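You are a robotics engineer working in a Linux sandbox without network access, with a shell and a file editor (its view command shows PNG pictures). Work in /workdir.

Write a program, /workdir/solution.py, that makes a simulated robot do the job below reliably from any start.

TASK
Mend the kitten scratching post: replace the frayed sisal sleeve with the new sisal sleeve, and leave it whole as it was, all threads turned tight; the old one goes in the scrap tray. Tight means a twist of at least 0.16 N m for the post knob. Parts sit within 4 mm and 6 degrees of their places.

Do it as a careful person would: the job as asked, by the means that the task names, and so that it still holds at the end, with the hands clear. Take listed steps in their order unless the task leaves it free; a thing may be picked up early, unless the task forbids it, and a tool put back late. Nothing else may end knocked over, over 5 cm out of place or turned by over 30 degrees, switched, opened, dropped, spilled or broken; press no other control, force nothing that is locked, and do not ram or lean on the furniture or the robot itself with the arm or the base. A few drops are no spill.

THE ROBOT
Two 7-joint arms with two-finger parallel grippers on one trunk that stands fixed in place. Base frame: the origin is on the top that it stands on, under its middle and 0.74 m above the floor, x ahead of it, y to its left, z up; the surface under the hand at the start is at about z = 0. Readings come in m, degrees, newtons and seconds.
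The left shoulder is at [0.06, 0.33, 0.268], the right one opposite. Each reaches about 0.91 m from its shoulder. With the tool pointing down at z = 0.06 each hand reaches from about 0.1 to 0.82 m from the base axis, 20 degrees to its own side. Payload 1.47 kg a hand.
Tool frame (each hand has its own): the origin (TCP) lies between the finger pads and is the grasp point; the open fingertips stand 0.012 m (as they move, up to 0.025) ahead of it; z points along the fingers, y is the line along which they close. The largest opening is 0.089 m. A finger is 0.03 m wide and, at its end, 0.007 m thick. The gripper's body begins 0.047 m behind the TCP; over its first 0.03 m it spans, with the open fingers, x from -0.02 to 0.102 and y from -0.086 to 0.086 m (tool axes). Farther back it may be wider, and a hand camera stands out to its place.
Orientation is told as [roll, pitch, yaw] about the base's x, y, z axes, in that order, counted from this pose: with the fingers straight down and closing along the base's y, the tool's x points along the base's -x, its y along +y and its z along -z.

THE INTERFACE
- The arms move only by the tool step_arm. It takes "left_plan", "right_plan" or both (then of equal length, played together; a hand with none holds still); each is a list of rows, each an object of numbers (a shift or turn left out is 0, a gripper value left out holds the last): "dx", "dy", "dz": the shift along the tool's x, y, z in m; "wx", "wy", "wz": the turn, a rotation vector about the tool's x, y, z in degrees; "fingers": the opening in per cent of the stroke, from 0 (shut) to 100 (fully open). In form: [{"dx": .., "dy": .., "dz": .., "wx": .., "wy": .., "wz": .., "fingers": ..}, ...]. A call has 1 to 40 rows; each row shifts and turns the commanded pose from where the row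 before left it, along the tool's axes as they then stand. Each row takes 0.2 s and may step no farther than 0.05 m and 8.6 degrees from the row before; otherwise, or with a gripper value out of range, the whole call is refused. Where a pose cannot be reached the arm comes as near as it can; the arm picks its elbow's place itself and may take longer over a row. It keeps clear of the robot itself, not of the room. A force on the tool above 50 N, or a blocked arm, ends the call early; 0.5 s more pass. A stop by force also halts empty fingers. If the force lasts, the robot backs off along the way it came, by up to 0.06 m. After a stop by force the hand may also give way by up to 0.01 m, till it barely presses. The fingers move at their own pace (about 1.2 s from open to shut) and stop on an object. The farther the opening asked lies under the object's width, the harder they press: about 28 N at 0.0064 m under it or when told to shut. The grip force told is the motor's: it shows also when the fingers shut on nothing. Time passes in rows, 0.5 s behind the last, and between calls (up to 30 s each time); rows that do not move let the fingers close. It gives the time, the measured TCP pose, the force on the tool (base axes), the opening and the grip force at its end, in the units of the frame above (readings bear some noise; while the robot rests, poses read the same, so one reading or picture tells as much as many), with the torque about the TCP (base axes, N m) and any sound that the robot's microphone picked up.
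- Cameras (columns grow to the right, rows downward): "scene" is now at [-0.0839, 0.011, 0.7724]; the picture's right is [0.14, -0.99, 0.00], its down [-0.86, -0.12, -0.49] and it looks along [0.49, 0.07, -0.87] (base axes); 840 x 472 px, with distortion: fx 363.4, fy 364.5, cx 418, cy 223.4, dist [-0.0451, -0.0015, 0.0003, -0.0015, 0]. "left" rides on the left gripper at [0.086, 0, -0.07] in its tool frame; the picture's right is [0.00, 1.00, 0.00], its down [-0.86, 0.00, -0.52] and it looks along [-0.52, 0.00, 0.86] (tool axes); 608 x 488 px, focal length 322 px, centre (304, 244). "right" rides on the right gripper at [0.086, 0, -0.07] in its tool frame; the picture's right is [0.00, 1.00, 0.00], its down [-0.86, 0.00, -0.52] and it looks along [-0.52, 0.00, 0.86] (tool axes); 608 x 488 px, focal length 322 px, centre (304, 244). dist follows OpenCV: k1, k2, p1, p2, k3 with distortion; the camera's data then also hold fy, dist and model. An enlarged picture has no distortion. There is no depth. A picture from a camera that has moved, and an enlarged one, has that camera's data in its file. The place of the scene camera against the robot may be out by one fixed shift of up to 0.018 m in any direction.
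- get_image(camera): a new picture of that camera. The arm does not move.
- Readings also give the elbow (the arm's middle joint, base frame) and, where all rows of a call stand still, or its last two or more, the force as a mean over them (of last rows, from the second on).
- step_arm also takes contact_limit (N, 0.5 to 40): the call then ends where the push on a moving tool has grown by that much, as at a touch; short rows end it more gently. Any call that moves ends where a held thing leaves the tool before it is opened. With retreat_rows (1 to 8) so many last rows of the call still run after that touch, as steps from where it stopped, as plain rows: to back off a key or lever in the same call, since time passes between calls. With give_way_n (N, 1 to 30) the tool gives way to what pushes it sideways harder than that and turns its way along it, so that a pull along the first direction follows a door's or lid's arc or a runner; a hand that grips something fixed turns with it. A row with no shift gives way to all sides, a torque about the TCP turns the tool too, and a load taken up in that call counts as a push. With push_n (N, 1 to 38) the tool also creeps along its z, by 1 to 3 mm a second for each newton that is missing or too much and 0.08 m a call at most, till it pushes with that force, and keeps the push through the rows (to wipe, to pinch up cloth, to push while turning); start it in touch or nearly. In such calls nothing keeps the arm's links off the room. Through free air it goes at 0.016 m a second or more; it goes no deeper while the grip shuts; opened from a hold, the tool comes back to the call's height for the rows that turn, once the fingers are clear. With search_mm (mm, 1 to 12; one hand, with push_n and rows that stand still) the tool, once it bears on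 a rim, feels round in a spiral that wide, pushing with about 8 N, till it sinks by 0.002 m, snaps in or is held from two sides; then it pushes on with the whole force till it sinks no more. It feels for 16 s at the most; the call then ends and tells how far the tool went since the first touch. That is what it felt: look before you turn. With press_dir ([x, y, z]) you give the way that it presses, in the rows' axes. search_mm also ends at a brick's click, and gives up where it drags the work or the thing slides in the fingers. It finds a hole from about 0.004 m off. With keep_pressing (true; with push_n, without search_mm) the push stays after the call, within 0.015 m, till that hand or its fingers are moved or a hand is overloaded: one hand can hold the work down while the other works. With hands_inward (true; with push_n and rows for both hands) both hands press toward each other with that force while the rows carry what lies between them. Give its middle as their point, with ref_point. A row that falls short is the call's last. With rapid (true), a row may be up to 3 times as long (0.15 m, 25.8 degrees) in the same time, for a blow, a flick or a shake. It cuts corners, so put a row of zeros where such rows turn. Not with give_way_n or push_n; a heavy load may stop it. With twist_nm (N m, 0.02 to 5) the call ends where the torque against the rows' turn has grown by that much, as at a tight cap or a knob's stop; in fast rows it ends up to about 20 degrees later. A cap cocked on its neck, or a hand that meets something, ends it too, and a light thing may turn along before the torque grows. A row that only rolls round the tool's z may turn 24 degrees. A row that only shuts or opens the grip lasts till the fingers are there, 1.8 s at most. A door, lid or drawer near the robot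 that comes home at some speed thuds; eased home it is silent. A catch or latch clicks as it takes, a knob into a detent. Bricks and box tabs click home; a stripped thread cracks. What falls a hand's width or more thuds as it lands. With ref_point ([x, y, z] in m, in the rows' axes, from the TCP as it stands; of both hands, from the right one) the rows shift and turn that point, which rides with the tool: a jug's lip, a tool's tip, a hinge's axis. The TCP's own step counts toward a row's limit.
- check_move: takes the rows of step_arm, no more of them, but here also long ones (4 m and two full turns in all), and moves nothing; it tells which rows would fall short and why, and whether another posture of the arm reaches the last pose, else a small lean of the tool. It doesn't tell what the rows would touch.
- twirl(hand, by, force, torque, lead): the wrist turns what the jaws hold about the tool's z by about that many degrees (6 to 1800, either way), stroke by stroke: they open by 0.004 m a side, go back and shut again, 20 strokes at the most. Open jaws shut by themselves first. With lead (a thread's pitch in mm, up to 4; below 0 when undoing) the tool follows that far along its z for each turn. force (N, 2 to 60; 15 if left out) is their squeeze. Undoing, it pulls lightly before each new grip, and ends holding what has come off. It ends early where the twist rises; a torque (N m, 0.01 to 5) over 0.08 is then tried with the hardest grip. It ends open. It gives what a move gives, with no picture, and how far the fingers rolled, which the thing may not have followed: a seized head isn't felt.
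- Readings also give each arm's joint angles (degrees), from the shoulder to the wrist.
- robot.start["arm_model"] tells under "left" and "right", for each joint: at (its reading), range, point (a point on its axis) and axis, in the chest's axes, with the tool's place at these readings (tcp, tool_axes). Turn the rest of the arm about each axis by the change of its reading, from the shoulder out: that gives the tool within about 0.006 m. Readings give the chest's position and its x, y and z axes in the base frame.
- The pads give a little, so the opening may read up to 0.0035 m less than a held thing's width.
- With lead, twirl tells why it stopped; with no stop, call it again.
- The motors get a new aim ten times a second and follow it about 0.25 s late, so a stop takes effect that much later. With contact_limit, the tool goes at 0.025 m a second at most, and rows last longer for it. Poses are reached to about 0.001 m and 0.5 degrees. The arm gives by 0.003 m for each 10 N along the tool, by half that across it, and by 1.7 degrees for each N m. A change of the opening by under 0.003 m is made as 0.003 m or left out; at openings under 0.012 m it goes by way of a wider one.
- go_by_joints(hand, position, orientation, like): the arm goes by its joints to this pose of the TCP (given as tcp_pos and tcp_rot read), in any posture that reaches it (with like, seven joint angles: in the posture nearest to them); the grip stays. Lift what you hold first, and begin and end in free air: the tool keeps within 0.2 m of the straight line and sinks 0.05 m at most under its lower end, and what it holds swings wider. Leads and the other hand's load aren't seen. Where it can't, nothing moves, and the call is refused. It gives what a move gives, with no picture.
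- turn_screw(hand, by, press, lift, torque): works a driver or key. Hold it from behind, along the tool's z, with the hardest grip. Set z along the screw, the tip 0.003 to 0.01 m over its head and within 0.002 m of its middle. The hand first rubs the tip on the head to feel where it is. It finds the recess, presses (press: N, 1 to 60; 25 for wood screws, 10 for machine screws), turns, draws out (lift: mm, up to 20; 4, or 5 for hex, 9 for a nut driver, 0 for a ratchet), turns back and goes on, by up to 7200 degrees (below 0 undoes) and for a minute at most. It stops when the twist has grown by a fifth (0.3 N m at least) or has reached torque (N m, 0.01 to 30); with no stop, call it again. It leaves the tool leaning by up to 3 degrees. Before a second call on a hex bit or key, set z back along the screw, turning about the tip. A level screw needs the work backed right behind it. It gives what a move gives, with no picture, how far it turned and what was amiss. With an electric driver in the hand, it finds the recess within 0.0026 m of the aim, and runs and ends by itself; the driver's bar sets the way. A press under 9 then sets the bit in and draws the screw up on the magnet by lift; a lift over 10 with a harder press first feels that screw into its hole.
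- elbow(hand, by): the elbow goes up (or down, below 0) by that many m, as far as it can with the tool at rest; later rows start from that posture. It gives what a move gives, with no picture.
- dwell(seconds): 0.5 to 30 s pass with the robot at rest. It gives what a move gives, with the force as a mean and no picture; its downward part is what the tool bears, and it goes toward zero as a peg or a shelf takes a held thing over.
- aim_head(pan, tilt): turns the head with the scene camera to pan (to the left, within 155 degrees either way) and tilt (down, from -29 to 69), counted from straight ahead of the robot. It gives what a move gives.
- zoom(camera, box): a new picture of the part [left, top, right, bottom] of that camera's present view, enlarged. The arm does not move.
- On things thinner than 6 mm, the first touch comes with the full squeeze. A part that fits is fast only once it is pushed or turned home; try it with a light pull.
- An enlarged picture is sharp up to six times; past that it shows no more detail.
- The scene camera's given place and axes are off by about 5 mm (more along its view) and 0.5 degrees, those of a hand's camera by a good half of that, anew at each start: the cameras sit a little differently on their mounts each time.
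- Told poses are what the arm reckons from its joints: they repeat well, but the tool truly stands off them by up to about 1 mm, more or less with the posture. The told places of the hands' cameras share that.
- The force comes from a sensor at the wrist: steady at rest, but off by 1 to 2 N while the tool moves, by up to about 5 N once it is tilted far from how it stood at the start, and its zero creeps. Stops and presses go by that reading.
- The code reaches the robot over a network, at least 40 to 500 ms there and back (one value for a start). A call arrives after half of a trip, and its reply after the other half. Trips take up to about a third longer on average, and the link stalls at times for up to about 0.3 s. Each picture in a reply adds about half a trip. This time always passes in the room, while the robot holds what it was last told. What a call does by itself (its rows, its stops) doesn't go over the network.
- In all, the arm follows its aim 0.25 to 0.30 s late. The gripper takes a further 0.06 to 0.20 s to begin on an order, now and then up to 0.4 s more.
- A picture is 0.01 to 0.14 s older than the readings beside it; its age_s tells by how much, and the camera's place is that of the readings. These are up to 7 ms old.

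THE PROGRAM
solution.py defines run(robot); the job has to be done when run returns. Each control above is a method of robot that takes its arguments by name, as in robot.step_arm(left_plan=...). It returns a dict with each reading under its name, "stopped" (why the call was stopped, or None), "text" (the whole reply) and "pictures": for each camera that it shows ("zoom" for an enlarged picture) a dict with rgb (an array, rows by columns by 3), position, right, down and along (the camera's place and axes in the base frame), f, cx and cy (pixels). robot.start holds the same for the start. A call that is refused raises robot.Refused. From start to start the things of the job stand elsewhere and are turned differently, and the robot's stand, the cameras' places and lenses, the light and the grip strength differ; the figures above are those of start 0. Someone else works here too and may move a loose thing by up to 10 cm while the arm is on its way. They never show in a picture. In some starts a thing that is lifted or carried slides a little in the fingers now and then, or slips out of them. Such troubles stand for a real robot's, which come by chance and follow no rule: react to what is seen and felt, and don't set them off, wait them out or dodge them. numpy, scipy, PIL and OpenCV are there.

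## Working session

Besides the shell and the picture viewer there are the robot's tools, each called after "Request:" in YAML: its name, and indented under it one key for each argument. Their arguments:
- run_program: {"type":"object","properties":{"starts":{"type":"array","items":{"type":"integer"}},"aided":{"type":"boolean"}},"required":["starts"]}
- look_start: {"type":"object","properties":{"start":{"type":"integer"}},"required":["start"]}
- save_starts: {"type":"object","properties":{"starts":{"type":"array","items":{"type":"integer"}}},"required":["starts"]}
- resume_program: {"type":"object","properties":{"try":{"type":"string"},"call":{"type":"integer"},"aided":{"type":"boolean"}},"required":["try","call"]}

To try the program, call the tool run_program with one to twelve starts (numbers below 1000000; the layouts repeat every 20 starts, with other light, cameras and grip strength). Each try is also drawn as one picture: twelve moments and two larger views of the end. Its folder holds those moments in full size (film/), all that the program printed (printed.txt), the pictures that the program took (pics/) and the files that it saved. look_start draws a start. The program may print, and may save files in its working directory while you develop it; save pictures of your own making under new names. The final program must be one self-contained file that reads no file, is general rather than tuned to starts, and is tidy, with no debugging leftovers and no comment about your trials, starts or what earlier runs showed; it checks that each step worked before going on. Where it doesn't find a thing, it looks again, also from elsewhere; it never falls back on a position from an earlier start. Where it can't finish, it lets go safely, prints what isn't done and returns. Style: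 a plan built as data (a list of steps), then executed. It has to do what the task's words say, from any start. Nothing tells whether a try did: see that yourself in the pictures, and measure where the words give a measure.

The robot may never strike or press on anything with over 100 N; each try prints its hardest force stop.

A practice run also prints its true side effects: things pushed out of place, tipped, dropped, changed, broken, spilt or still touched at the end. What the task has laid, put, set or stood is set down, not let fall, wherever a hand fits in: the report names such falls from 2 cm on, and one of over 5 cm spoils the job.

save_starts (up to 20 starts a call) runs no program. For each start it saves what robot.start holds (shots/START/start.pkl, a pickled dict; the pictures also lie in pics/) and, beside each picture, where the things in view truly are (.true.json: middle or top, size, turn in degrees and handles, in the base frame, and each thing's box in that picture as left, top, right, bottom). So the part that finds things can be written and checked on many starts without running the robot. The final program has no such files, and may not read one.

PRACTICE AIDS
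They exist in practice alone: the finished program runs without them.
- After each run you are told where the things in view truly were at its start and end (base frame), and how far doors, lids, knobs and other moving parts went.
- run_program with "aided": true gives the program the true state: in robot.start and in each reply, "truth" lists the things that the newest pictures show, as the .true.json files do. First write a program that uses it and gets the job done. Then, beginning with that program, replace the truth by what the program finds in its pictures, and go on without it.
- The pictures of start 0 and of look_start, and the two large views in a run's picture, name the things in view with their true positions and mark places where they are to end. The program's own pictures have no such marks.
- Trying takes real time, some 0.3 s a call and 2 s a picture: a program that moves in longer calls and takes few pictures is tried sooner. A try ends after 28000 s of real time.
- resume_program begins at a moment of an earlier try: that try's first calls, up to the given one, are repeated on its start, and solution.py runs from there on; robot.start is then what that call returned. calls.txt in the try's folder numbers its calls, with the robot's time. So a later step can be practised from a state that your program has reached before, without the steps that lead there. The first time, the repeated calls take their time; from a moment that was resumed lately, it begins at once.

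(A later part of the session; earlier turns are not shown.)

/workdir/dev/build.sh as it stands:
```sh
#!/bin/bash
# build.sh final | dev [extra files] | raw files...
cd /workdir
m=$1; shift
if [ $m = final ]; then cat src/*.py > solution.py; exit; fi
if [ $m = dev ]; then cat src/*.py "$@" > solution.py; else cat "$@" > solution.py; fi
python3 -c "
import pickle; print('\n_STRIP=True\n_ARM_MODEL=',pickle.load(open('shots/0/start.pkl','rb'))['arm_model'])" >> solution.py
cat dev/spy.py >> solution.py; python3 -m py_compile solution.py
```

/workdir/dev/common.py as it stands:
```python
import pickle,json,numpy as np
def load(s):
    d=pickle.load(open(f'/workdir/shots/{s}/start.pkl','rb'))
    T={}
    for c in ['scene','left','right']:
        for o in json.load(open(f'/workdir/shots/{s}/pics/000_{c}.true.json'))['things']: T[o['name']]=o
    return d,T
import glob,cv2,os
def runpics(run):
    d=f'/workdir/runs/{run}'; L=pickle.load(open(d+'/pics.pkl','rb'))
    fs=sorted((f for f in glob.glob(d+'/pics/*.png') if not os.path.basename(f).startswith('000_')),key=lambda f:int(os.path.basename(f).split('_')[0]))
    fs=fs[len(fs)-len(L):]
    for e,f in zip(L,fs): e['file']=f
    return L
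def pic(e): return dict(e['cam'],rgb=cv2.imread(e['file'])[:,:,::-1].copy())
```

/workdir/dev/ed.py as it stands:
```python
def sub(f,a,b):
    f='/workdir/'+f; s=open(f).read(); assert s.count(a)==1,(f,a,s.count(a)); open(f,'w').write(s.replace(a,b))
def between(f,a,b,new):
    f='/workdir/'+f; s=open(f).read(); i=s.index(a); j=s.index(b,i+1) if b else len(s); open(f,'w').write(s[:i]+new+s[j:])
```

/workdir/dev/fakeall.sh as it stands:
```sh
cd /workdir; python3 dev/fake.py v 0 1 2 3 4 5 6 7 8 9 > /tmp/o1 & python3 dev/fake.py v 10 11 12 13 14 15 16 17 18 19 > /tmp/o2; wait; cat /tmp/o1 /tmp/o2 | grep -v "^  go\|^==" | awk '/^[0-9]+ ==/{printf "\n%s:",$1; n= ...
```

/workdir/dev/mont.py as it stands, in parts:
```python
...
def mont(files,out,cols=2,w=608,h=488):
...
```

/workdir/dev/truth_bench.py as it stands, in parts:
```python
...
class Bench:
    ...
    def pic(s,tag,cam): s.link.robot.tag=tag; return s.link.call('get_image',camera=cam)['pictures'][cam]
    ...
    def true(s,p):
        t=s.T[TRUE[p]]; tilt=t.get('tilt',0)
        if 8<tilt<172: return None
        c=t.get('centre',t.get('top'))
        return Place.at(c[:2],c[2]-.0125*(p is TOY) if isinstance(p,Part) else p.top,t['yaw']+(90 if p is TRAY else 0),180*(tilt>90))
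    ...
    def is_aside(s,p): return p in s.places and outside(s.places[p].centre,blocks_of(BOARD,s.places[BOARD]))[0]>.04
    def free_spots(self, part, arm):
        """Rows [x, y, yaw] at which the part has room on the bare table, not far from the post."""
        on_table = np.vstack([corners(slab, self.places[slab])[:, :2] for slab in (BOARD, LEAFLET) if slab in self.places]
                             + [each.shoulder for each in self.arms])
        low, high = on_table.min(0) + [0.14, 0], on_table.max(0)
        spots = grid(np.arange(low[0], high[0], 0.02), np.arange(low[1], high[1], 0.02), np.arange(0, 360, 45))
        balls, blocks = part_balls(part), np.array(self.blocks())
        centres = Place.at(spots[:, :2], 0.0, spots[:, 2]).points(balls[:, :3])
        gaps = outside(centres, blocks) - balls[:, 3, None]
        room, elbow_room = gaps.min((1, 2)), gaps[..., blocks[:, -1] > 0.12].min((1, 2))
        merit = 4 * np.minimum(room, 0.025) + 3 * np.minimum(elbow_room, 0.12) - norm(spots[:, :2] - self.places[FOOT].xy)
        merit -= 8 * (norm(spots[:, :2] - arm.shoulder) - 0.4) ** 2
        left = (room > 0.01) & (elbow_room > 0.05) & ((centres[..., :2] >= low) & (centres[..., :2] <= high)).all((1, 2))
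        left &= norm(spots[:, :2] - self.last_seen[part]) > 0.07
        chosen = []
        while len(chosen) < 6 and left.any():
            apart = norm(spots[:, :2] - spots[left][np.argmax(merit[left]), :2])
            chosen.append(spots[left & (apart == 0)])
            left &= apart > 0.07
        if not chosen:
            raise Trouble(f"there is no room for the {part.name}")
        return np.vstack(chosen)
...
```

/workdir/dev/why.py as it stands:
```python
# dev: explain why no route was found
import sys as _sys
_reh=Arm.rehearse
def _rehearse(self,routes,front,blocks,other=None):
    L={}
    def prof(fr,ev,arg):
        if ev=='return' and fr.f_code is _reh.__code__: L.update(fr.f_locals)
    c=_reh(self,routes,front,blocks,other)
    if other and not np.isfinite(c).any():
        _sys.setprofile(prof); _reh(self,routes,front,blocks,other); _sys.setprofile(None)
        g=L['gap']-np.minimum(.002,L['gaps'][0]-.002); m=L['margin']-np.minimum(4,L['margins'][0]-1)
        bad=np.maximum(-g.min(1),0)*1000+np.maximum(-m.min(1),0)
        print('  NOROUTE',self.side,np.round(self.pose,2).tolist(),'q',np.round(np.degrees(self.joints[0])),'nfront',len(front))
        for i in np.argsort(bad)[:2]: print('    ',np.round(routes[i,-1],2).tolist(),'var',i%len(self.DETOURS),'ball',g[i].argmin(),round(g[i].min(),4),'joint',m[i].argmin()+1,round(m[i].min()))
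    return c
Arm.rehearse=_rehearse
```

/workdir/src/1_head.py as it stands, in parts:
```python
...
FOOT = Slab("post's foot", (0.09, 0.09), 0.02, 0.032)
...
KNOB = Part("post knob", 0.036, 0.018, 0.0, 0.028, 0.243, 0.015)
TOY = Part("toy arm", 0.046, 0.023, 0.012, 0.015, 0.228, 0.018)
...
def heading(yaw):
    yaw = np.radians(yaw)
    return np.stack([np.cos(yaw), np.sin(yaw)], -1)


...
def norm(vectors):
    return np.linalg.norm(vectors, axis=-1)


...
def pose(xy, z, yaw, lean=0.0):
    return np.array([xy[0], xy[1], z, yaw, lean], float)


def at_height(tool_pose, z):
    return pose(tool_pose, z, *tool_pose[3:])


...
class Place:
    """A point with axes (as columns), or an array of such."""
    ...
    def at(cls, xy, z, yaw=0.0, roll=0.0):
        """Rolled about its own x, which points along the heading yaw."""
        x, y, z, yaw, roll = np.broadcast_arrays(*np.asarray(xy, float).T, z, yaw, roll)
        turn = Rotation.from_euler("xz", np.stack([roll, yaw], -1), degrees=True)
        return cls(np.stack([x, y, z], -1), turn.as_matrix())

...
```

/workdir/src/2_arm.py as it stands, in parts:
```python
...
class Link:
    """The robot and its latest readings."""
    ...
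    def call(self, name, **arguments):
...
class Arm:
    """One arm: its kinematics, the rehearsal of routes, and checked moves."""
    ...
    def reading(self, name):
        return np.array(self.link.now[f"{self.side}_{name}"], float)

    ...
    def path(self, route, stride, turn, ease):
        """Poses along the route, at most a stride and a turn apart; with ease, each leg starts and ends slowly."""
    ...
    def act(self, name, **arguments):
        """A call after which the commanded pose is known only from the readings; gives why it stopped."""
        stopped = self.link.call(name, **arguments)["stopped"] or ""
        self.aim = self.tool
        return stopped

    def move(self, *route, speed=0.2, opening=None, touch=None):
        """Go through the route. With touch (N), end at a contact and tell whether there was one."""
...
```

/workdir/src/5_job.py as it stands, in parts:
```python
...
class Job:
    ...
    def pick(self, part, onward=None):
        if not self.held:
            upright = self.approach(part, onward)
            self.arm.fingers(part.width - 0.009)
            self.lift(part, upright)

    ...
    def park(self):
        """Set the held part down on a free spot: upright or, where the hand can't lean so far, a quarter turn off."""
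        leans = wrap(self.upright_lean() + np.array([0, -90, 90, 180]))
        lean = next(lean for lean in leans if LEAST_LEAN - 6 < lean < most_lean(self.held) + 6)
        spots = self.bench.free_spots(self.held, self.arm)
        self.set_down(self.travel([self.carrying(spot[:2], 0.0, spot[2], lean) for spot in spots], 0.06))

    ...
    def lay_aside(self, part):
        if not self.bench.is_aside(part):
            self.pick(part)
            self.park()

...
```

```bash
cd /workdir && grep -A32 -m1 "== lay the oak" runs/011_start9/log.txt | grep -v "pic\|check" | cut -c1-190; echo; grep -A70 -m1 "== lay the oak" runs/011_start1/log.txt | grep -v "pic\|check ev" | cut -c1-190 | sed 's/ q \[[^]]*\]//' | head -50
```

```text
== lay the oak ring aside 334.9
   #91 step_ l t339.5 [0.4696, 0.0104, 0.3175] [0.0, -0.1, 72.1] F [0.3, 0.1, 0.6] w 0.0829 0.1 q [25, 8, 15, 93, -2, 79, -68] 
   #94 step_ l t340.6 [0.4696, 0.0108, 0.3172] [0.0, 0.0, 72.1] F [0.3, 0.2, 0.4] w 0.0829 0.1 q [25, 8, 15, 93, -2, 79, -68] 
   #95 step_ l t345.6 [0.4699, 0.0102, 0.211] [0.0, 0.0, 72.1] F [0.4, 0.2, 0.4] w 0.0829 0.1 q [24, 11, 15, 107, -3, 63, -68] 
   #96 step_ l t347.3 [0.4695, 0.01, 0.211] [-0.1, 0.2, 72.1] F [0.2, 0.0, 0.3] w 0.055 24.9 q [24, 10, 15, 107, -3, 62, -68] 
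   #97 step_ l t350.3 [0.4694, 0.0108, 0.322] [-0.1, 0.2, 72.1] F [0.2, 0.3, -0.1] w 0.055 24.4 q [24, 8, 15, 92, -2, 80, -68] 
      T oak ring [0.469, 0.011, 0.301] -180.0 0
  inhand oak ring [-0.1  0.5 -0.5] 0
   #100 step_ l t353.1 [0.5057, 0.0668, 0.3295] [-0.1, 0.3, 102.4] F [0.3, 0.2, 0.1] w 0.0454 0.1 q [21, 8, 10, 91, -1, 81, -46] stopped in row 7 (left hand): the held thing left the tool
      T oak ring [0.51, 0.134, 0.028] -104.0 51
lay the oak ring aside: the part has left the fingers
== let go safely 353.1
   #101 step_ l t354.5 [0.5056, 0.0665, 0.3293] [-0.1, 0.3, 102.4] F [0.1, 0.1, 0.1] w 0.0755 0.0 q [21, 8, 10, 91, -1, 81, -46] 
      T oak ring [0.502, 0.137, 0.026] -86.0 51
      T grooming brush ring [0.521, 0.169, 0.015] 161.0 0
   #102 step_ l t355.3 [0.5056, 0.0665, 0.3293] [-0.1, 0.3, 102.4] F [0.1, 0.0, 0.0] w 0.0755 0.0 q [21, 8, 10, 91, -1, 81, -46] 
== lay the oak ring aside 355.3
   #104 step_ l t358.8 [0.2697, 0.0096, 0.3607] [-0.1, 20.0, 60.0] F [-0.1, 0.1, 0.2] w 0.089 0.1 q [31, -25, 11, 122, 25, 80, -83] 
   #107 step_ l t363.9 [0.6698, 0.0099, 0.3592] [0.3, 20.0, 150.1] F [0.4, -0.9, 0.3] w 0.089 0.0 q [24, 29, 5, 63, -2, 68, -2] 
   #110 step_ l t369.7 [0.3039, 0.6212, 0.4804] [0.0, 0.1, -129.9] F [0.2, 0.2, 0.1] w 0.089 0.1 q [-8, -15, -33, 87, -8, 105, 8] 
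   #112 step_ r t374.9 [0.4709, -0.1096, 0.3602] [0.1, 20.0, 149.8] F [-0.1, 0.0, -0.1] w 0.089 0.0 q [-30, -20, 56, 110, 0, 70, 57] 

== lay the oak ring aside 359.2
   #89 step_ r t366.0 [0.2907, 0.0694, 0.3173] [-0.2, -0.1, 161.6] F [-0.1, -0.1, -0.1] w 0.0828 0.1 
   #92 step_ r t368.4 [0.2907, 0.0691, 0.3172] [-0.2, -0.1, 162.1] F [0.0, -0.3, -0.1] w 0.0828 0.0 
   #93 step_ r t373.7 [0.291, 0.0695, 0.212] [-0.2, -0.1, 162.1] F [-0.3, 0.2, -0.1] w 0.0828 0.0 
   #94 step_ r t375.4 [0.291, 0.0692, 0.2118] [-0.2, -0.1, 162.1] F [-0.3, -0.2, 0.2] w 0.0552 24.3 
   #95 step_ r t378.7 [0.2905, 0.0692, 0.3231] [-0.2, -0.1, 162.1] F [0.5, -0.4, -0.9] w 0.0552 24.6 
      T oak ring [0.29, 0.07, 0.301] -90.0 0
  inhand oak ring [-0.7 -0.5  0.6] 0
   #98 step_ r t386.9 [0.5799, -0.2504, 0.0901] [0.0, -0.1, 179.7] F [0.0, -0.6, -0.4] w 0.0552 25.1 
      T oak ring [0.579, -0.251, 0.068] -72.0 0
   #99 step_ r t390.0 [0.5799, -0.2501, 0.0399] [0.0, -0.1, 179.7] F [0.1, -0.2, -0.4] w 0.0552 24.3 
      T oak ring [0.579, -0.25, 0.018] -72.0 0
   #100 step_ r t392.6 [0.5804, -0.2503, 0.03] [0.0, -0.1, -179.8] F [-0.1, -0.3, 0.0] w 0.0552 24.2 stopped in row 9 (right hand): TOUCH
      T oak ring [0.579, -0.25, 0.008] -72.0 0
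   #101 step_ r t394.2 [0.5804, -0.2503, 0.0299] [0.0, -0.1, -179.8] F [0.2, -0.2, -0.8] w 0.0684 0.0 
   #102 step_ r t396.3 [0.58, -0.2508, 0.0726] [0.0, -0.1, -179.8] F [-0.2, -0.3, -0.1] w 0.0684 0.0 
== lay the frayed sleeve in the scrap tray 396.3
   #106 step_ r t403.5 [0.2899, 0.0703, 0.4115] [-0.3, -49.8, 126.1] F [0.2, -0.6, 0.0] w 0.0797 0.1 
   #109 step_ r t405.8 [0.2897, 0.0704, 0.4114] [-0.4, -49.8, 126.1] F [0.3, -0.5, -0.2] w 0.0797 0.0 
   #110 step_ r t414.8 [0.2894, 0.0707, 0.2126] [-0.3, -49.9, 126.1] F [0.4, -0.1, -0.2] w 0.0797 0.1 
   #111 step_ r t417.9 [0.2896, 0.0709, 0.158] [0.4, -50.0, 125.6] F [0.5, -0.3, 0.1] w 0.0797 0.0 
   #112 step_ r t419.8 [0.2897, 0.0708, 0.1581] [0.3, -50.0, 125.6] F [0.0, -0.2, 0.2] w 0.0523 26.4 
   #113 step_ r t425.4 [0.2896, 0.0701, 0.4023] [0.3, -49.9, 125.6] F [0.4, -0.3, -1.7] w 0.0523 26.1 
      T frayed sisal sleeve [0.29, 0.07, 0.351] -90.0 0
  inhand frayed sleeve [ 1.1 -0.4  0.7] 0
   #116 step_ r t435.5 [0.3395, -0.1352, 0.1962] [0.1, 39.9, -9.0] F [0.3, 0.2, -1.1] w 0.0523 26.5 
      T frayed sisal sleeve [0.289, -0.127, 0.197] 82.0 90
   #117 step_ r t437.2 [0.3398, -0.136, 0.1153] [0.1, 40.0, -9.1] F [0.1, -0.2, -1.7] w 0.0523 26.0 
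      T frayed sisal sleeve [0.289, -0.128, 0.116] 82.0 90
  inhand frayed sleeve [ 1.5 -0.2  0.4] 90
   #122 step_ r t443.3 [0.3395, -0.1355, 0.0503] [0.1, 39.9, -9.1] F [0.1, 0.1, -1.6] w 0.0523 25.8 
      T frayed sisal sleeve [0.289, -0.127, 0.05] 82.0 90
   #123 step_ r t445.5 [0.339, -0.1351, 0.0409] [0.0, 40.0, -9.1] F [-0.2, -0.2, -0.1] w 0.0523 26.4 stopped in row 7 (right hand): TOUCH
      T frayed sisal sleeve [0.289, -0.127, 0.042] 81.0 90
   #124 step_ r t447.0 [0.339, -0.135, 0.0408] [0.0, 40.0, -9.1] F [0.2, 0.3, -0.3] w 0.066 0.1 
      T frayed sisal sleeve [0.29, -0.122, 0.041] 81.0 90
   #125 step_ r t449.6 [0.3399, -0.1362, 0.1027] [0.0, 40.0, -9.1] F [-0.1, -0.3, -0.1] w 0.066 0.0 
      T frayed sisal sleeve [0.29, -0.119, 0.04] 80.0 90
MOVED frayed sleeve
lay the frayed sleeve in the scrap tray: the frayed sleeve did not stay where it was put
== let go safely 449.6
   #128 step_ r t451.9 [0.3399, -0.1361, 0.1025] [0.0, 40.0, -9.1] F [-0.2, -0.3, 0.1] w 0.066 0.0 
   #129 step_ r t453.0 [0.3399, -0.1361, 0.1025] [0.0, 40.0, -9.1] F [-0.2, -0.3, -0.1] w 0.066 0.0 
== lay the frayed sleeve in the scrap tray 453.0
   #131 step_ r t462.3 [0.3048, -0.6224, 0.48] [-0.1, 0.3, 129.9] F [-0.1, -0.3, -0.2] w 0.066 0.2 
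   #133 step_ l t469.1 [0.2904, -0.1301, 0.3597] [0.0, 20.1, 149.9] F [0.2, 0.4, -0.2] w 0.0888 0.1 
   #136 step_ l t475.5 [0.2901, 0.2702, 0.3596] [-0.1, 20.0, -89.9] F [-0.2, 0.9, 0.5] w 0.0888 0.0 
```

```bash
cd /workdir && python3 - <<'E'
import sys; sys.path.insert(0,'dev')
from common import *; from mont import mont
L=runpics('011_start1')
print([(i,e['tag'][:14],e['args']['camera'][0]) for i,e in enumerate(L)][20:])
I=[i for i,e in enumerate(L) if e['args']['camera']!='scene' and i>20][:12]
mont([L[i]['file'] for i in I],'/tmp/m.png',4,456,366)
E
```

```text
[(20, 'confirm toy ar', 'r'), (21, 'confirm toy ar', 's'), (22, 'confirm brush ', 'r'), (23, 'confirm brush ', 's'), (24, 'held brush rin', 'r'), (25, 'confirm brush ', 'r'), (26, 'confirm brush ', 's'), (27, 'confirm oak ri', 'r'), (28, 'confirm oak ri', 's'), (29, 'held oak ring', 'r'), (30, 'confirm oak ri', 'r'), (31, 'confirm oak ri', 's'), (32, 'confirm frayed', 'r'), (33, 'confirm frayed', 's'), (34, 'held frayed sl', 'r'), (35, 'foot', 's'), (36, 'over', 's'), (37, 'over', 'r'), (38, 'held frayed sl', 'r'), (39, 'confirm frayed', 'r'), (40, 'confirm frayed', 's'), (41, 'hand', 'l'), (42, 'hand', 'l'), (43, 'hand', 'l'), (44, 'hand', 'l'), (45, 'search frayed ', 's'), (46, 'search frayed ', 's')]
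```

View /tmp/m.png

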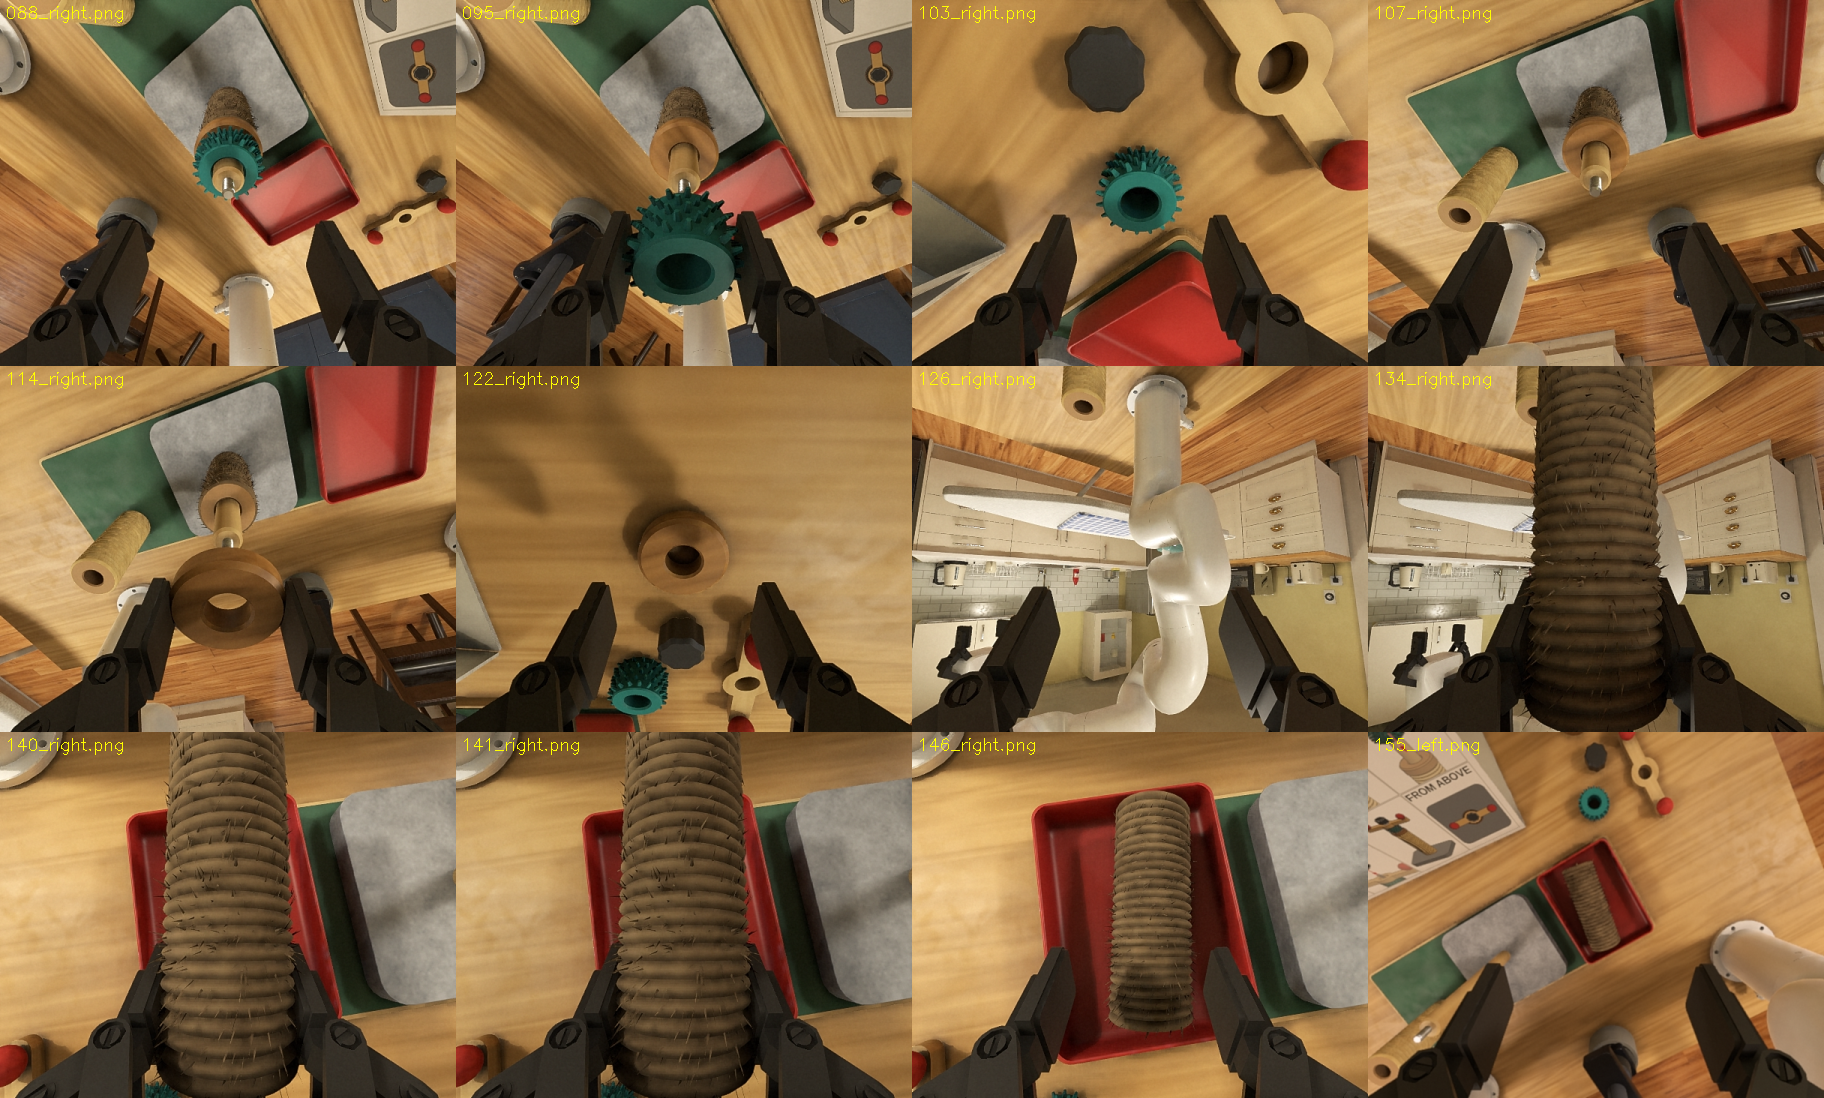

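```bash
cd /workdir && python3 - <<'E'
import sys; sys.path.insert(0,'dev')
from ed import *
f='dev/truth_bench.py'
sub(f,"        if 8<tilt<172: return None\n","        if abs(tilt-90)<8 and p not in (KNOB,TOY): return Place.at(t['centre'][:2],t['centre'][2],t['yaw'],90)\n        if 8<tilt<172: return None\n")
sub(f,"        merit -= 8 * (norm(spots[:, :2] - arm.shoulder) - 0.4) ** 2\n","")
sub(f,"def free_spots(self, part, arm)","def free_spots(self, part)")
sub(f,"len(chosen) < 6","len(chosen) < 12")
sub(f,"self.last_seen[part]) > 0.07","self.last_seen.get(part, self.places[FOOT].xy)) > 0.07")
f='src/5_job.py'
sub(f,'free_spots(self.held, self.arm)','free_spots(self.held)')
sub(f,"            self.pick(part)\n","            self.pick(part, [pose(spot, 0.03, spot[2]) for spot in self.bench.free_spots(part)[::3]])\n")
E
dev/build.sh dev dev/truth_bench.py dev/why.py; bash dev/fakeall.sh
```

```text
0: The scratching post is mended. 291.0 16
1: The scratching post is mended. 287.8 21
2: The scratching post is mended. 306.6 17
3: The scratching post is mended. 308.8 20
4: The scratching post is mended. 289.4 17
5: The scratching post is mended. 289.8 17
6: The scratching post is mended. 291.0 16
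7: The scratching post is mended. 286.0 18
8: The scratching post is mended. 286.2 19
9: The scratching post is mended. 277.0 20
10: The scratching post is mended. 289.6 16
11: The scratching post is mended. 300.4 17
12: The scratching post is mended. 288.8 16
13: The scratching post is mended. 289.8 16
14: The scratching post is mended. 283.8 18
15: The scratching post is mended. 294.4 17
16: The scratching post is mended. 284.6 19
17: The scratching post is mended. 289.6 16
18: The scratching post is mended. 290.8 16
19: The scratching post is mended. 288.4 19
```

Request:
run_program:
  starts: [3,4,10,6]
  aided: true

```text
start 3: the program ran to its end; ended at 696 s after 291 calls; force stops 0; side effects: none; picture: runs/012_start3/film.png
truly, at the start (base frame, m): new sisal sleeve middle [0.219, 0.322, 0.085], turned 96.0 degrees; oak ring middle [0.24, 0.17, 0.19], turned -90.0 degrees; grooming brush ring middle [0.24, 0.17, 0.213], turned -90.0 degrees; toy arm middle [0.24, 0.17, 0.248], turned -90.0 degrees; post knob middle [0.24, 0.17, 0.257], turned -90.0 degrees; frayed sisal sleeve middle [0.24, 0.17, 0.107], turned -90.0 degrees; scrap tray inside top [0.24, -0.028, 0.014], turned -90.0 degrees; scratching post leaflet middle [0.508, 0.151, 0.133], turned -81.0 degrees; kitten post foot middle [0.24, 0.17, 0.133], turned -90.0 degrees; scrap tray middle [0.24, -0.028, 0.026], turned -90.0 degrees; mending board middle [0.24, 0.17, 0.005], turned -90.0 degrees
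truly, at the end (base frame, m): new sisal sleeve middle [0.44, -0.271, 0.075], turned -117.0 degrees; oak ring middle [0.402, 0.43, 0.008], turned 99.0 degrees; grooming brush ring middle [0.281, -0.231, 0.015], turned -81.0 degrees; toy arm middle [0.421, -0.191, 0.02], turned -135.0 degrees; post knob middle [0.242, -0.151, 0.014], turned 90.0 degrees; frayed sisal sleeve middle [0.24, -0.02, 0.04], turned 89.0 degrees
lay the oak ring aside: the left arm fell short of its pose
put the new sleeve on: the new sleeve sticks on the rod
put the new sleeve on: the new sleeve sticks on the rod
put the new sleeve on: the new sleeve sticks on the rod
put the new sleeve on: the new sleeve sticks on the rod
put the new sleeve on: the new sleeve sticks on the rod
Not done: put the new sleeve on; put the oak ring back; put the brush ring back; put the toy arm back; screw the post knob on tight; take the hands clear real 865 s

start 4: the program ran to its end; ended at 16 s after 5 calls; force stops 0; side effects: none; picture: runs/012_start4/film.png
truly, at the start (base frame, m): new sisal sleeve middle [0.217, 0.283, 0.085], turned -155.0 degrees; oak ring middle [0.29, 0.07, 0.19], turned -90.0 degrees; grooming brush ring middle [0.29, 0.07, 0.213], turned -90.0 degrees; toy arm middle [0.29, 0.07, 0.248], turned -90.0 degrees; post knob middle [0.29, 0.07, 0.257], turned -90.0 degrees; frayed sisal sleeve middle [0.29, 0.07, 0.107], turned -90.0 degrees; scrap tray inside top [0.29, -0.128, 0.014], turned -90.0 degrees
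truly, at the end (base frame, m): new sisal sleeve middle [0.217, 0.283, 0.085], turned -155.0 degrees; oak ring middle [0.29, 0.07, 0.19], turned -90.0 degrees; grooming brush ring middle [0.29, 0.07, 0.213], turned -90.0 degrees; toy arm middle [0.29, 0.07, 0.248], turned -90.0 degrees; post knob middle [0.29, 0.07, 0.257], turned -90.0 degrees; frayed sisal sleeve middle [0.29, 0.07, 0.107], turned -90.0 degrees; scrap tray inside top [0.29, -0.128, 0.014], turned -90.0 degrees
CRASH Traceback (most recent call last):
KeyError: 'scratching post leaflet' real 11 s

start 10: the program ran to its end; ended at 15 s after 5 calls; force stops 0; side effects: none; picture: runs/012_start10/film.png
truly, at the start (base frame, m): new sisal sleeve middle [0.311, 0.247, 0.085], turned -64.0 degrees; oak ring middle [0.29, 0.07, 0.19], turned -90.0 degrees; grooming brush ring middle [0.29, 0.07, 0.213], turned -90.0 degrees; toy arm middle [0.29, 0.07, 0.248], turned -90.0 degrees; post knob middle [0.29, 0.07, 0.257], turned -90.0 degrees; frayed sisal sleeve middle [0.29, 0.07, 0.107], turned -90.0 degrees; scrap tray inside top [0.29, -0.128, 0.014], turned -90.0 degrees; kitten post foot middle [0.29, 0.07, 0.133], turned -90.0 degrees
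truly, at the end (base frame, m): new sisal sleeve middle [0.311, 0.247, 0.085], turned -64.0 degrees; oak ring middle [0.29, 0.07, 0.19], turned -90.0 degrees; grooming brush ring middle [0.29, 0.07, 0.213], turned -90.0 degrees; toy arm middle [0.29, 0.07, 0.248], turned -90.0 degrees; post knob middle [0.29, 0.07, 0.257], turned -90.0 degrees; frayed sisal sleeve middle [0.29, 0.07, 0.107], turned -90.0 degrees; scrap tray inside top [0.29, -0.128, 0.014], turned -90.0 degrees
CRASH Traceback (most recent call last):
KeyError: 'scratching post leaflet' real 10 s

start 6: the program ran to its end; ended at 17 s after 5 calls; force stops 0; side effects: none; picture: runs/012_start6/film.png
truly, at the start (base frame, m): new sisal sleeve middle [0.203, 0.217, 0.085], turned -12.0 degrees; oak ring middle [0.29, 0.07, 0.19], turned -90.0 degrees; grooming brush ring middle [0.29, 0.07, 0.213], turned -90.0 degrees; toy arm middle [0.29, 0.07, 0.248], turned -90.0 degrees; post knob middle [0.29, 0.07, 0.257], turned -90.0 degrees; frayed sisal sleeve middle [0.29, 0.07, 0.107], turned -90.0 degrees; scrap tray inside top [0.29, -0.128, 0.014], turned -90.0 degrees; scrap tray middle [0.29, -0.128, 0.026], turned -90.0 degrees; kitten post foot middle [0.29, 0.07, 0.133], turned -90.0 degrees
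truly, at the end (base frame, m): new sisal sleeve middle [0.203, 0.217, 0.085], turned -12.0 degrees; oak ring middle [0.29, 0.07, 0.19], turned -90.0 degrees; grooming brush ring middle [0.29, 0.07, 0.213], turned -90.0 degrees; toy arm middle [0.29, 0.07, 0.248], turned -90.0 degrees; post knob middle [0.29, 0.07, 0.257], turned -90.0 degrees; frayed sisal sleeve middle [0.29, 0.07, 0.107], turned -90.0 degrees; scrap tray inside top [0.29, -0.128, 0.014], turned -90.0 degrees
CRASH Traceback (most recent call last):
KeyError: 'scratching post leaflet' real 11 s
```

```bash
cd /workdir && cat > dev/lg.sh <<'E'
#!/bin/bash
# lg.sh run pattern before after  -> compact log
grep -m1 -B$3 -A$4 "$2" /workdir/runs/$1/log.txt | grep -v " pic[0-9]\|check ev" | sed 's/step_ //; s/stopped in row \([0-9]*\) ([a-z]* hand)/r\1/; s/, /,/g; s/^ *//' | if [ -z "$5" ]; then sed 's/ q \[[^]]*\]//'; else cat; fi | cut -c1-200
E
chmod +x dev/lg.sh; dev/lg.sh 012_start3 "fell short" 7 0 q; echo; dev/lg.sh 012_start3 "sticks on" 32 4
```

```text
#87 l t333.4 [0.2806,-0.2303,0.028] [0.2,0.0,134.9] F [-0.1,0.1,-0.4] w 0.0648 0.1 q [32,52,47,92,-44,56,49] 
#88 l t335.4 [0.2805,-0.23,0.0769] [-0.2,0.2,134.9] F [-0.1,0.0,-0.6] w 0.0648 0.1 q [31,47,49,92,-40,60,47] 
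== lay the oak ring aside 335.4
#92 l t343.8 [0.2998,0.62,0.4815] [-0.2,0.2,-129.7] F [0.0,0.0,-0.7] w 0.0648 0.0 q [-30,-13,-16,88,-4,105,4] 
lay the oak ring aside: the left arm fell short of its pose

T frayed sisal sleeve [0.24,-0.02,0.04] 89.0 90
== put the new sleeve on 428.0
#135 l t437.8 [0.2182,0.3214,0.2109] [-0.2,-50.0,168.2] F [0.1,-0.5,1.2] w 0.08 0.0 
#138 l t438.8 [0.2182,0.3214,0.2113] [-0.2,-49.9,168.2] F [0.1,-0.5,1.1] w 0.08 0.0 
#139 l t442.6 [0.2186,0.3219,0.1367] [-0.2,-49.9,168.2] F [-0.1,-0.8,1.3] w 0.08 0.0 
#140 l t444.0 [0.2187,0.3219,0.1367] [-0.1,-49.9,168.1] F [0.2,-0.5,1.2] w 0.0524 23.2 
#141 l t446.0 [0.2188,0.3221,0.1876] [-0.2,-49.9,168.2] F [0.0,-0.4,-0.7] w 0.0524 23.4 
T new sisal sleeve [0.219,0.322,0.136] 96.0 0
inhand new sleeve [1.3 0.2 0.9] 0
#144 l t451.6 [0.2394,0.169,0.4119] [0.0,-50.0,90.3] F [-0.9,-1.1,-2.2] w 0.0524 23.7 
T new sisal sleeve [0.24,0.169,0.361] 18.0 0
inhand new sleeve [ 0.7 -0.6  0.6] 0
#148 l t452.8 [0.2408,0.1696,0.4128] [0.1,-50.0,90.3] F [-0.8,-1.2,-2.3] w 0.0524 23.1 
T new sisal sleeve [0.241,0.17,0.361] 18.0 0
#149 l t455.2 [0.2403,0.1694,0.3703] [0.0,-50.1,89.8] F [-0.9,-1.0,-2.2] w 0.0524 23.4 
T new sisal sleeve [0.24,0.169,0.319] 17.0 0
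#150 l t456.0 [0.2404,0.1694,0.3705] [0.0,-50.0,89.8] F [-0.9,-1.1,-2.2] w 0.0524 23.4 
T new sisal sleeve [0.241,0.169,0.319] 17.0 0
#151 l t458.2 [0.2403,0.1695,0.3575] [0.0,-50.0,89.8] F [-0.8,-1.4,-2.1] w 0.0524 23.4 
T new sisal sleeve [0.241,0.17,0.306] 17.0 0
#152 l t464.6 [0.2396,0.1706,0.2252] [0.0,-50.1,89.8] F [-1.0,-2.4,-2.7] w 0.0524 23.3 r29: TOUCH
T new sisal sleeve [0.24,0.171,0.174] 17.0 0
put the new sleeve on: the new sleeve sticks on the rod
== let go safely 464.6
#153 l t468.6 [0.2404,0.1727,0.4016] [0.0,-50.0,89.9] F [-1.0,-1.4,-2.4] w 0.0524 23.6 
T new sisal sleeve [0.241,0.172,0.35] 17.0 1
```

```bash
cd /workdir && grep -B7 "sticks on" runs/012_start3/log.txt | sed 's/step_ //; s/stopped in row \([0-9]*\) ([a-z]* hand)/r\1/; s/, /,/g; s/^ *//; s/new sisal sleeve//' | tail -35 | cut -c1-150; grep "T kitten" runs/012_start3/log.txt; sed -n 152p runs/012_start3/calls.txt | cut -c1-400
```

```text
#180 l t509.4 [0.241,0.1699,0.3706] [0.0,-49.9,90.0] F [-0.8,-1.2,-2.2] w 0.0524 23.7 q [6,-22,49,114,-17,118,-46] 
T  [0.241,0.169,0.32] 18.0 0
#181 l t510.2 [0.2411,0.1699,0.3706] [0.0,-49.9,90.0] F [-0.8,-1.3,-2.2] w 0.0524 22.9 q [6,-22,49,114,-17,118,-46] 
#182 l t512.2 [0.2402,0.1696,0.3629] [0.1,-50.1,90.0] F [-0.9,-0.6,-1.5] w 0.0524 23.2 q [5,-22,50,116,-17,117,-46] r7: TOUCH
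T  [0.24,0.169,0.313] 18.0 0
#183 l t513.2 [0.2402,0.1696,0.3627] [-0.1,-49.9,90.1] F [-0.9,-1.2,-2.1] w 0.0524 23.6 q [5,-22,50,116,-17,117,-46] r2: TOUCH
T  [0.24,0.169,0.312] 18.0 0
put the new sleeve on: the new sleeve sticks on the rod
--
#211 l t553.4 [0.2391,0.17,0.3695] [-0.1,-50.0,90.3] F [-0.9,-1.4,-2.1] w 0.0524 23.4 q [5,-22,50,115,-17,118,-46] 
T  [0.24,0.17,0.321] 18.0 0
#212 l t554.2 [0.2392,0.17,0.3698] [-0.1,-50.0,90.3] F [-0.9,-1.4,-2.0] w 0.0524 23.4 q [5,-22,50,115,-17,118,-46] 
#213 l t556.4 [0.2398,0.1703,0.3581] [-0.1,-50.0,90.3] F [-0.8,-1.3,-2.2] w 0.0524 23.7 q [5,-22,50,116,-16,117,-45] 
T  [0.24,0.17,0.309] 18.0 0
#214 l t561.7 [0.2397,0.1695,0.2513] [-0.1,-50.0,90.3] F [-0.9,-1.1,-2.5] w 0.0524 23.1 q [5,-18,55,130,-14,102,-35] r24: TOUCH
T  [0.24,0.169,0.202] 18.0 0
put the new sleeve on: the new sleeve sticks on the rod
--
T  [0.24,0.169,0.32] 18.0 0
#243 l t607.2 [0.2406,0.17,0.3698] [-0.1,-50.0,90.0] F [-0.6,-1.4,-2.2] w 0.0524 23.1 q [7,-21,48,115,-18,118,-45] 
T  [0.241,0.169,0.32] 18.0 0
#244 l t609.4 [0.2406,0.1701,0.3578] [-0.1,-50.0,90.0] F [-0.8,-1.5,-2.1] w 0.0524 23.5 q [7,-21,49,116,-17,117,-44] 
T  [0.241,0.17,0.308] 18.0 0
#245 l t614.1 [0.2404,0.1698,0.2662] [-0.1,-50.1,90.1] F [-1.5,1.4,-2.3] w 0.0524 23.4 q [8,-17,51,128,-15,104,-35] r21: TOUCH
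T  [0.24,0.169,0.216] 18.0 0
put the new sleeve on: the new sleeve sticks on the rod
--
T  [0.241,0.17,0.318] 17.0 3
#274 l t656.9 [0.24,0.1695,0.3698] [0.3,-49.7,89.5] F [-0.8,-1.5,-2.1] w 0.0524 23.5 q [8,-21,47,115,-17,118,-45] 
T  [0.24,0.17,0.318] 17.0 3
#275 l t659.1 [0.2404,0.1707,0.3579] [0.0,-50.1,90.3] F [-1.0,-1.4,-2.3] w 0.0524 23.4 q [8,-21,48,116,-17,117,-44] 
T  [0.241,0.17,0.306] 18.0 0
#276 l t663.3 [0.2402,0.1701,0.2775] [-0.1,-50.1,90.3] F [-1.4,-0.8,-2.7] w 0.0524 23.4 q [9,-18,50,127,-15,106,-36] r18: TOUCH
T  [0.241,0.169,0.226] 18.0 0
put the new sleeve on: the new sleeve sticks on the rod
152 464.6 s step_arm
```

```bash
cd /workdir && cat > dev/t1.py <<'E'
def run(robot):
    L=Link(robot); a=Arm(L,'left'); g=a.pose; g[:2]=[.2403,.1702]
    def rep(*t): 
        L.call('get_image',camera='scene'); T=robot.T
        print(*t,np.round(a.reading('tcp_pos')*1000,1).tolist(),a.reading('tcp_rot').tolist(),a.reading('wrist_force').tolist(),T['new sisal sleeve']['centre'],T['new sisal sleeve']['tilt'],T.get('kitten post foot',{}).get('centre'))
    a.move(at_height(g,.371),speed=.03)
    for d in [(0,0),(.8,0),(1.3,0),(1.8,0),(2.4,0),(3.2,0),(5,0),(-.8,0),(-1.3,0),(-1.8,0),(-2.4,0),(0,.8),(0,1.3),(0,1.8),(0,-.8),(0,-1.3),(0,-1.8)]:
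        p=pose(g[:2]+np.array(d)/1000,.371,*g[3:]); a.move(p,speed=.02); t=a.move(at_height(p,.353),speed=.008,touch=4.5); rep('  P',d,t)
        a.move(at_height(a.pose,.371),speed=.03)
    for off,gw,cl in ((0,2,6),(0,1,6),(1.5,2,8)):
        p=pose(g[:2]-.125*np.radians(off)*heading(g[3]),.371,g[3],50+off); a.move(p,speed=.02); t=a.move(at_height(p,.35),speed=.008,touch=4.5); rep('  in',off,gw,t)
        for z in (.29,.23,.17,.15):
            rows=a.rows(a.path([at_height(a.pose,z)],.005,8,False)); st=a.act('step_arm',left_plan=rows,give_way_n=gw,contact_limit=cl); rep('  down',z,st[:60])
        rows=a.rows(a.path([at_height(a.pose,.372)],.01,8,False)); st=a.act('step_arm',left_plan=rows,give_way_n=gw); rep('  up',st[:60])
E
dev/build.sh dev dev/t1.py
```

```text
(no output)
```

Request:
resume_program:
  try: "012_start3"
  call: 148
  aided: true

```text
start 3: the program ran to its end; ended at 512 s after 49 calls; force stops 0; side effects: none; picture: runs/013_start3/film.png
truly, at the start (base frame, m): new sisal sleeve middle [0.219, 0.322, 0.085], turned 96.0 degrees; oak ring middle [0.24, 0.17, 0.19], turned -90.0 degrees; grooming brush ring middle [0.24, 0.17, 0.213], turned -90.0 degrees; toy arm middle [0.24, 0.17, 0.248], turned -90.0 degrees; post knob middle [0.24, 0.17, 0.257], turned -90.0 degrees; frayed sisal sleeve middle [0.24, 0.17, 0.107], turned -90.0 degrees; scrap tray inside top [0.24, -0.028, 0.014], turned -90.0 degrees; scratching post leaflet middle [0.508, 0.151, 0.133], turned -81.0 degrees; kitten post foot middle [0.24, 0.17, 0.133], turned -90.0 degrees; scrap tray middle [0.24, -0.028, 0.026], turned -90.0 degrees; mending board middle [0.24, 0.17, 0.005], turned -90.0 degrees
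truly, at the end (base frame, m): new sisal sleeve middle [0.24, 0.17, 0.107], turned 16.0 degrees; oak ring middle [0.402, 0.43, 0.008], turned 99.0 degrees; grooming brush ring middle [0.281, -0.231, 0.015], turned -81.0 degrees; toy arm middle [0.421, -0.191, 0.02], turned -135.0 degrees; post knob middle [0.242, -0.151, 0.014], turned 90.0 degrees; frayed sisal sleeve middle [0.24, -0.02, 0.04], turned 89.0 degrees; kitten post foot middle [0.24, 0.17, 0.133], turned -90.0 degrees; mending board middle [0.24, 0.17, 0.005], turned -90.0 degrees; scratching post leaflet middle [0.508, 0.151, 0.133], turned -81.0 degrees; scrap tray middle [0.24, -0.028, 0.026], turned -90.0 degrees
CRASH Traceback (most recent call last):
<run_path>.Slipped: the part has left the fingers real 82 s
```

```bash
cd /workdir && grep "^  [Pidu]" runs/013*/log.txt | sed 's/, /,/g'
```

```text
  P (0,0) False [240.3,170.6,352.9] [0.1,-50.0,90.3] [-1.0,-1.5,-2.1] [0.24,0.171,0.302] 0 [0.24,0.17,0.133]
  P (0.8,0) True [240.6,170.2,363.1] [0.1,-50.0,90.2] [-1.4,-1.4,-2.3] [0.241,0.17,0.312] 0 [0.24,0.17,0.133]
  P (1.3,0) True [241.0,170.1,363.6] [0.4,-50.0,90.0] [-1.5,-1.5,-1.9] [0.241,0.17,0.312] 0 [0.24,0.17,0.133]
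  P (1.8,0) True [243.0,169.7,366.1] [0.0,-50.1,90.4] [-1.4,-1.5,-2.0] [0.243,0.17,0.315] 0 [0.24,0.17,0.133]
  P (2.4,0) True [242.3,170.4,365.7] [-0.3,-50.1,90.6] [-1.1,-1.6,-2.4] [0.243,0.17,0.314] 0 [0.24,0.17,0.133]
  P (3.2,0) True [243.5,170.0,365.8] [0.4,-49.9,90.0] [-1.3,-1.3,-2.2] [0.244,0.17,0.315] 0 [0.24,0.17,0.133]
  P (5,0) True [245.8,170.5,367.1] [-0.4,-50.1,90.7] [-0.9,-1.3,-0.4] [0.246,0.17,0.316] 0 [0.24,0.17,0.133]
  P (-0.8,0) False [239.4,170.2,352.7] [0.2,-49.9,90.1] [-0.7,-1.3,-2.1] [0.239,0.17,0.301] 0 [0.24,0.17,0.133]
  P (-1.3,0) False [239.3,170.7,352.3] [0.2,-49.9,90.2] [-0.5,-1.1,-1.8] [0.239,0.17,0.301] 0 [0.24,0.17,0.133]
  P (-1.8,0) False [238.5,170.8,352.6] [-0.4,-50.1,90.7] [-0.8,-1.4,-2.1] [0.239,0.171,0.301] 0 [0.24,0.17,0.133]
  P (-2.4,0) True [238.2,170.1,363.9] [-0.2,-50.0,90.5] [0.5,-0.7,-1.2] [0.239,0.17,0.312] 0 [0.24,0.17,0.133]
  P (0,0.8) False [240.1,170.8,352.4] [-0.1,-49.9,90.5] [-0.9,-1.4,-2.1] [0.24,0.17,0.301] 1 [0.24,0.17,0.133]
```

```bash
cd /workdir && dev/lg.sh 013_start3 "left the tool" 4 1; cat > dev/t1.py <<'E'
def run(robot):
    L=Link(robot); a=Arm(L,'left'); g=a.pose; g[:2]=[.2395,.1702]
    def rep(*t): 
        L.call('get_image',camera='scene'); T=robot.T
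        print(*t,L.now['t'],np.round(a.reading('tcp_pos')*1000,1).tolist(),a.reading('tcp_rot').tolist(),a.reading('wrist_force').tolist(),T['new sisal sleeve']['centre'],T['new sisal sleeve']['tilt'],T.get('kitten post foot',{}).get('centre'))
    a.move(at_height(g,.371),speed=.03)
    for d,off,gw,cl in (((0,0),0,2,8),((2.5,0),0,1,10),((0,2.5),1.5,2,12)):
        p=pose(g[:2]+np.array(d)/1000-.125*np.radians(off)*heading(g[3]),.371,g[3],50+off); a.move(p,speed=.02); rep('  in',d,off,gw)
        for z in (.35,.26,.17,.15):
            rows=a.rows(a.path([at_height(a.pose,max(z,a.pose[2]-.15))],.002 if z==.35 else .005,8,False)); st=a.act('step_arm',left_plan=rows,give_way_n=gw,contact_limit=cl); rep('  down',z,st[25:70])
        for z in (.27,.372):
            rows=a.rows(a.path([at_height(a.pose,max(z,a.pose[2]))],.01,8,False)); st=a.act('step_arm',left_plan=rows,give_way_n=gw)
        rep('  up',st[:60])
E
dev/build.sh dev dev/t1.py
```

```text
#47 l t510.2 [0.2401,0.1708,0.3524] [-0.1,-49.9,90.5] F [-0.9,-1.4,-2.1] w 0.0524 23.4 
T new sisal sleeve [0.24,0.17,0.301] 18.0 1
P (0,0.8) False [240.1,170.8,352.4] [-0.1,-49.9,90.5] [-0.9,-1.4,-2.1] [0.24,0.17,0.301] 1 [0.24,0.17,0.133]
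#49 l t512.1 [0.24,0.1712,0.3713] [-0.1,-49.9,90.5] F [-0.9,-1.3,-0.6] w 0.0428 0.1 r6: the held thing left the tool
T new sisal sleeve [0.24,0.17,0.107] 16.0 0
```

Request:
resume_program:
  try: "012_start3"
  call: 148
  aided: true

```text
start 3: the program ran to its end; ended at 516 s after 40 calls; force stops 0; side effects: claw sleeve is still touched; picture: runs/014_start3/film.png
truly, at the start (base frame, m): new sisal sleeve middle [0.219, 0.322, 0.085], turned 96.0 degrees; oak ring middle [0.24, 0.17, 0.19], turned -90.0 degrees; grooming brush ring middle [0.24, 0.17, 0.213], turned -90.0 degrees; toy arm middle [0.24, 0.17, 0.248], turned -90.0 degrees; post knob middle [0.24, 0.17, 0.257], turned -90.0 degrees; frayed sisal sleeve middle [0.24, 0.17, 0.107], turned -90.0 degrees; scrap tray inside top [0.24, -0.028, 0.014], turned -90.0 degrees; scratching post leaflet middle [0.508, 0.151, 0.133], turned -81.0 degrees; kitten post foot middle [0.24, 0.17, 0.133], turned -90.0 degrees; scrap tray middle [0.24, -0.028, 0.026], turned -90.0 degrees; mending board middle [0.24, 0.17, 0.005], turned -90.0 degrees
truly, at the end (base frame, m): new sisal sleeve middle [0.24, 0.17, 0.32], turned 18.0 degrees; oak ring middle [0.402, 0.43, 0.008], turned 99.0 degrees; grooming brush ring middle [0.281, -0.231, 0.015], turned -81.0 degrees; toy arm middle [0.421, -0.191, 0.02], turned -135.0 degrees; post knob middle [0.242, -0.151, 0.014], turned 90.0 degrees; frayed sisal sleeve middle [0.24, -0.02, 0.04], turned 89.0 degrees; kitten post foot middle [0.24, 0.17, 0.133], turned -90.0 degrees; mending board middle [0.24, 0.17, 0.005], turned -90.0 degrees; scratching post leaflet middle [0.508, 0.151, 0.133], turned -81.0 degrees; scrap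 tray middle [0.24, -0.028, 0.026], turned -90.0 degrees
 real 110 s
```

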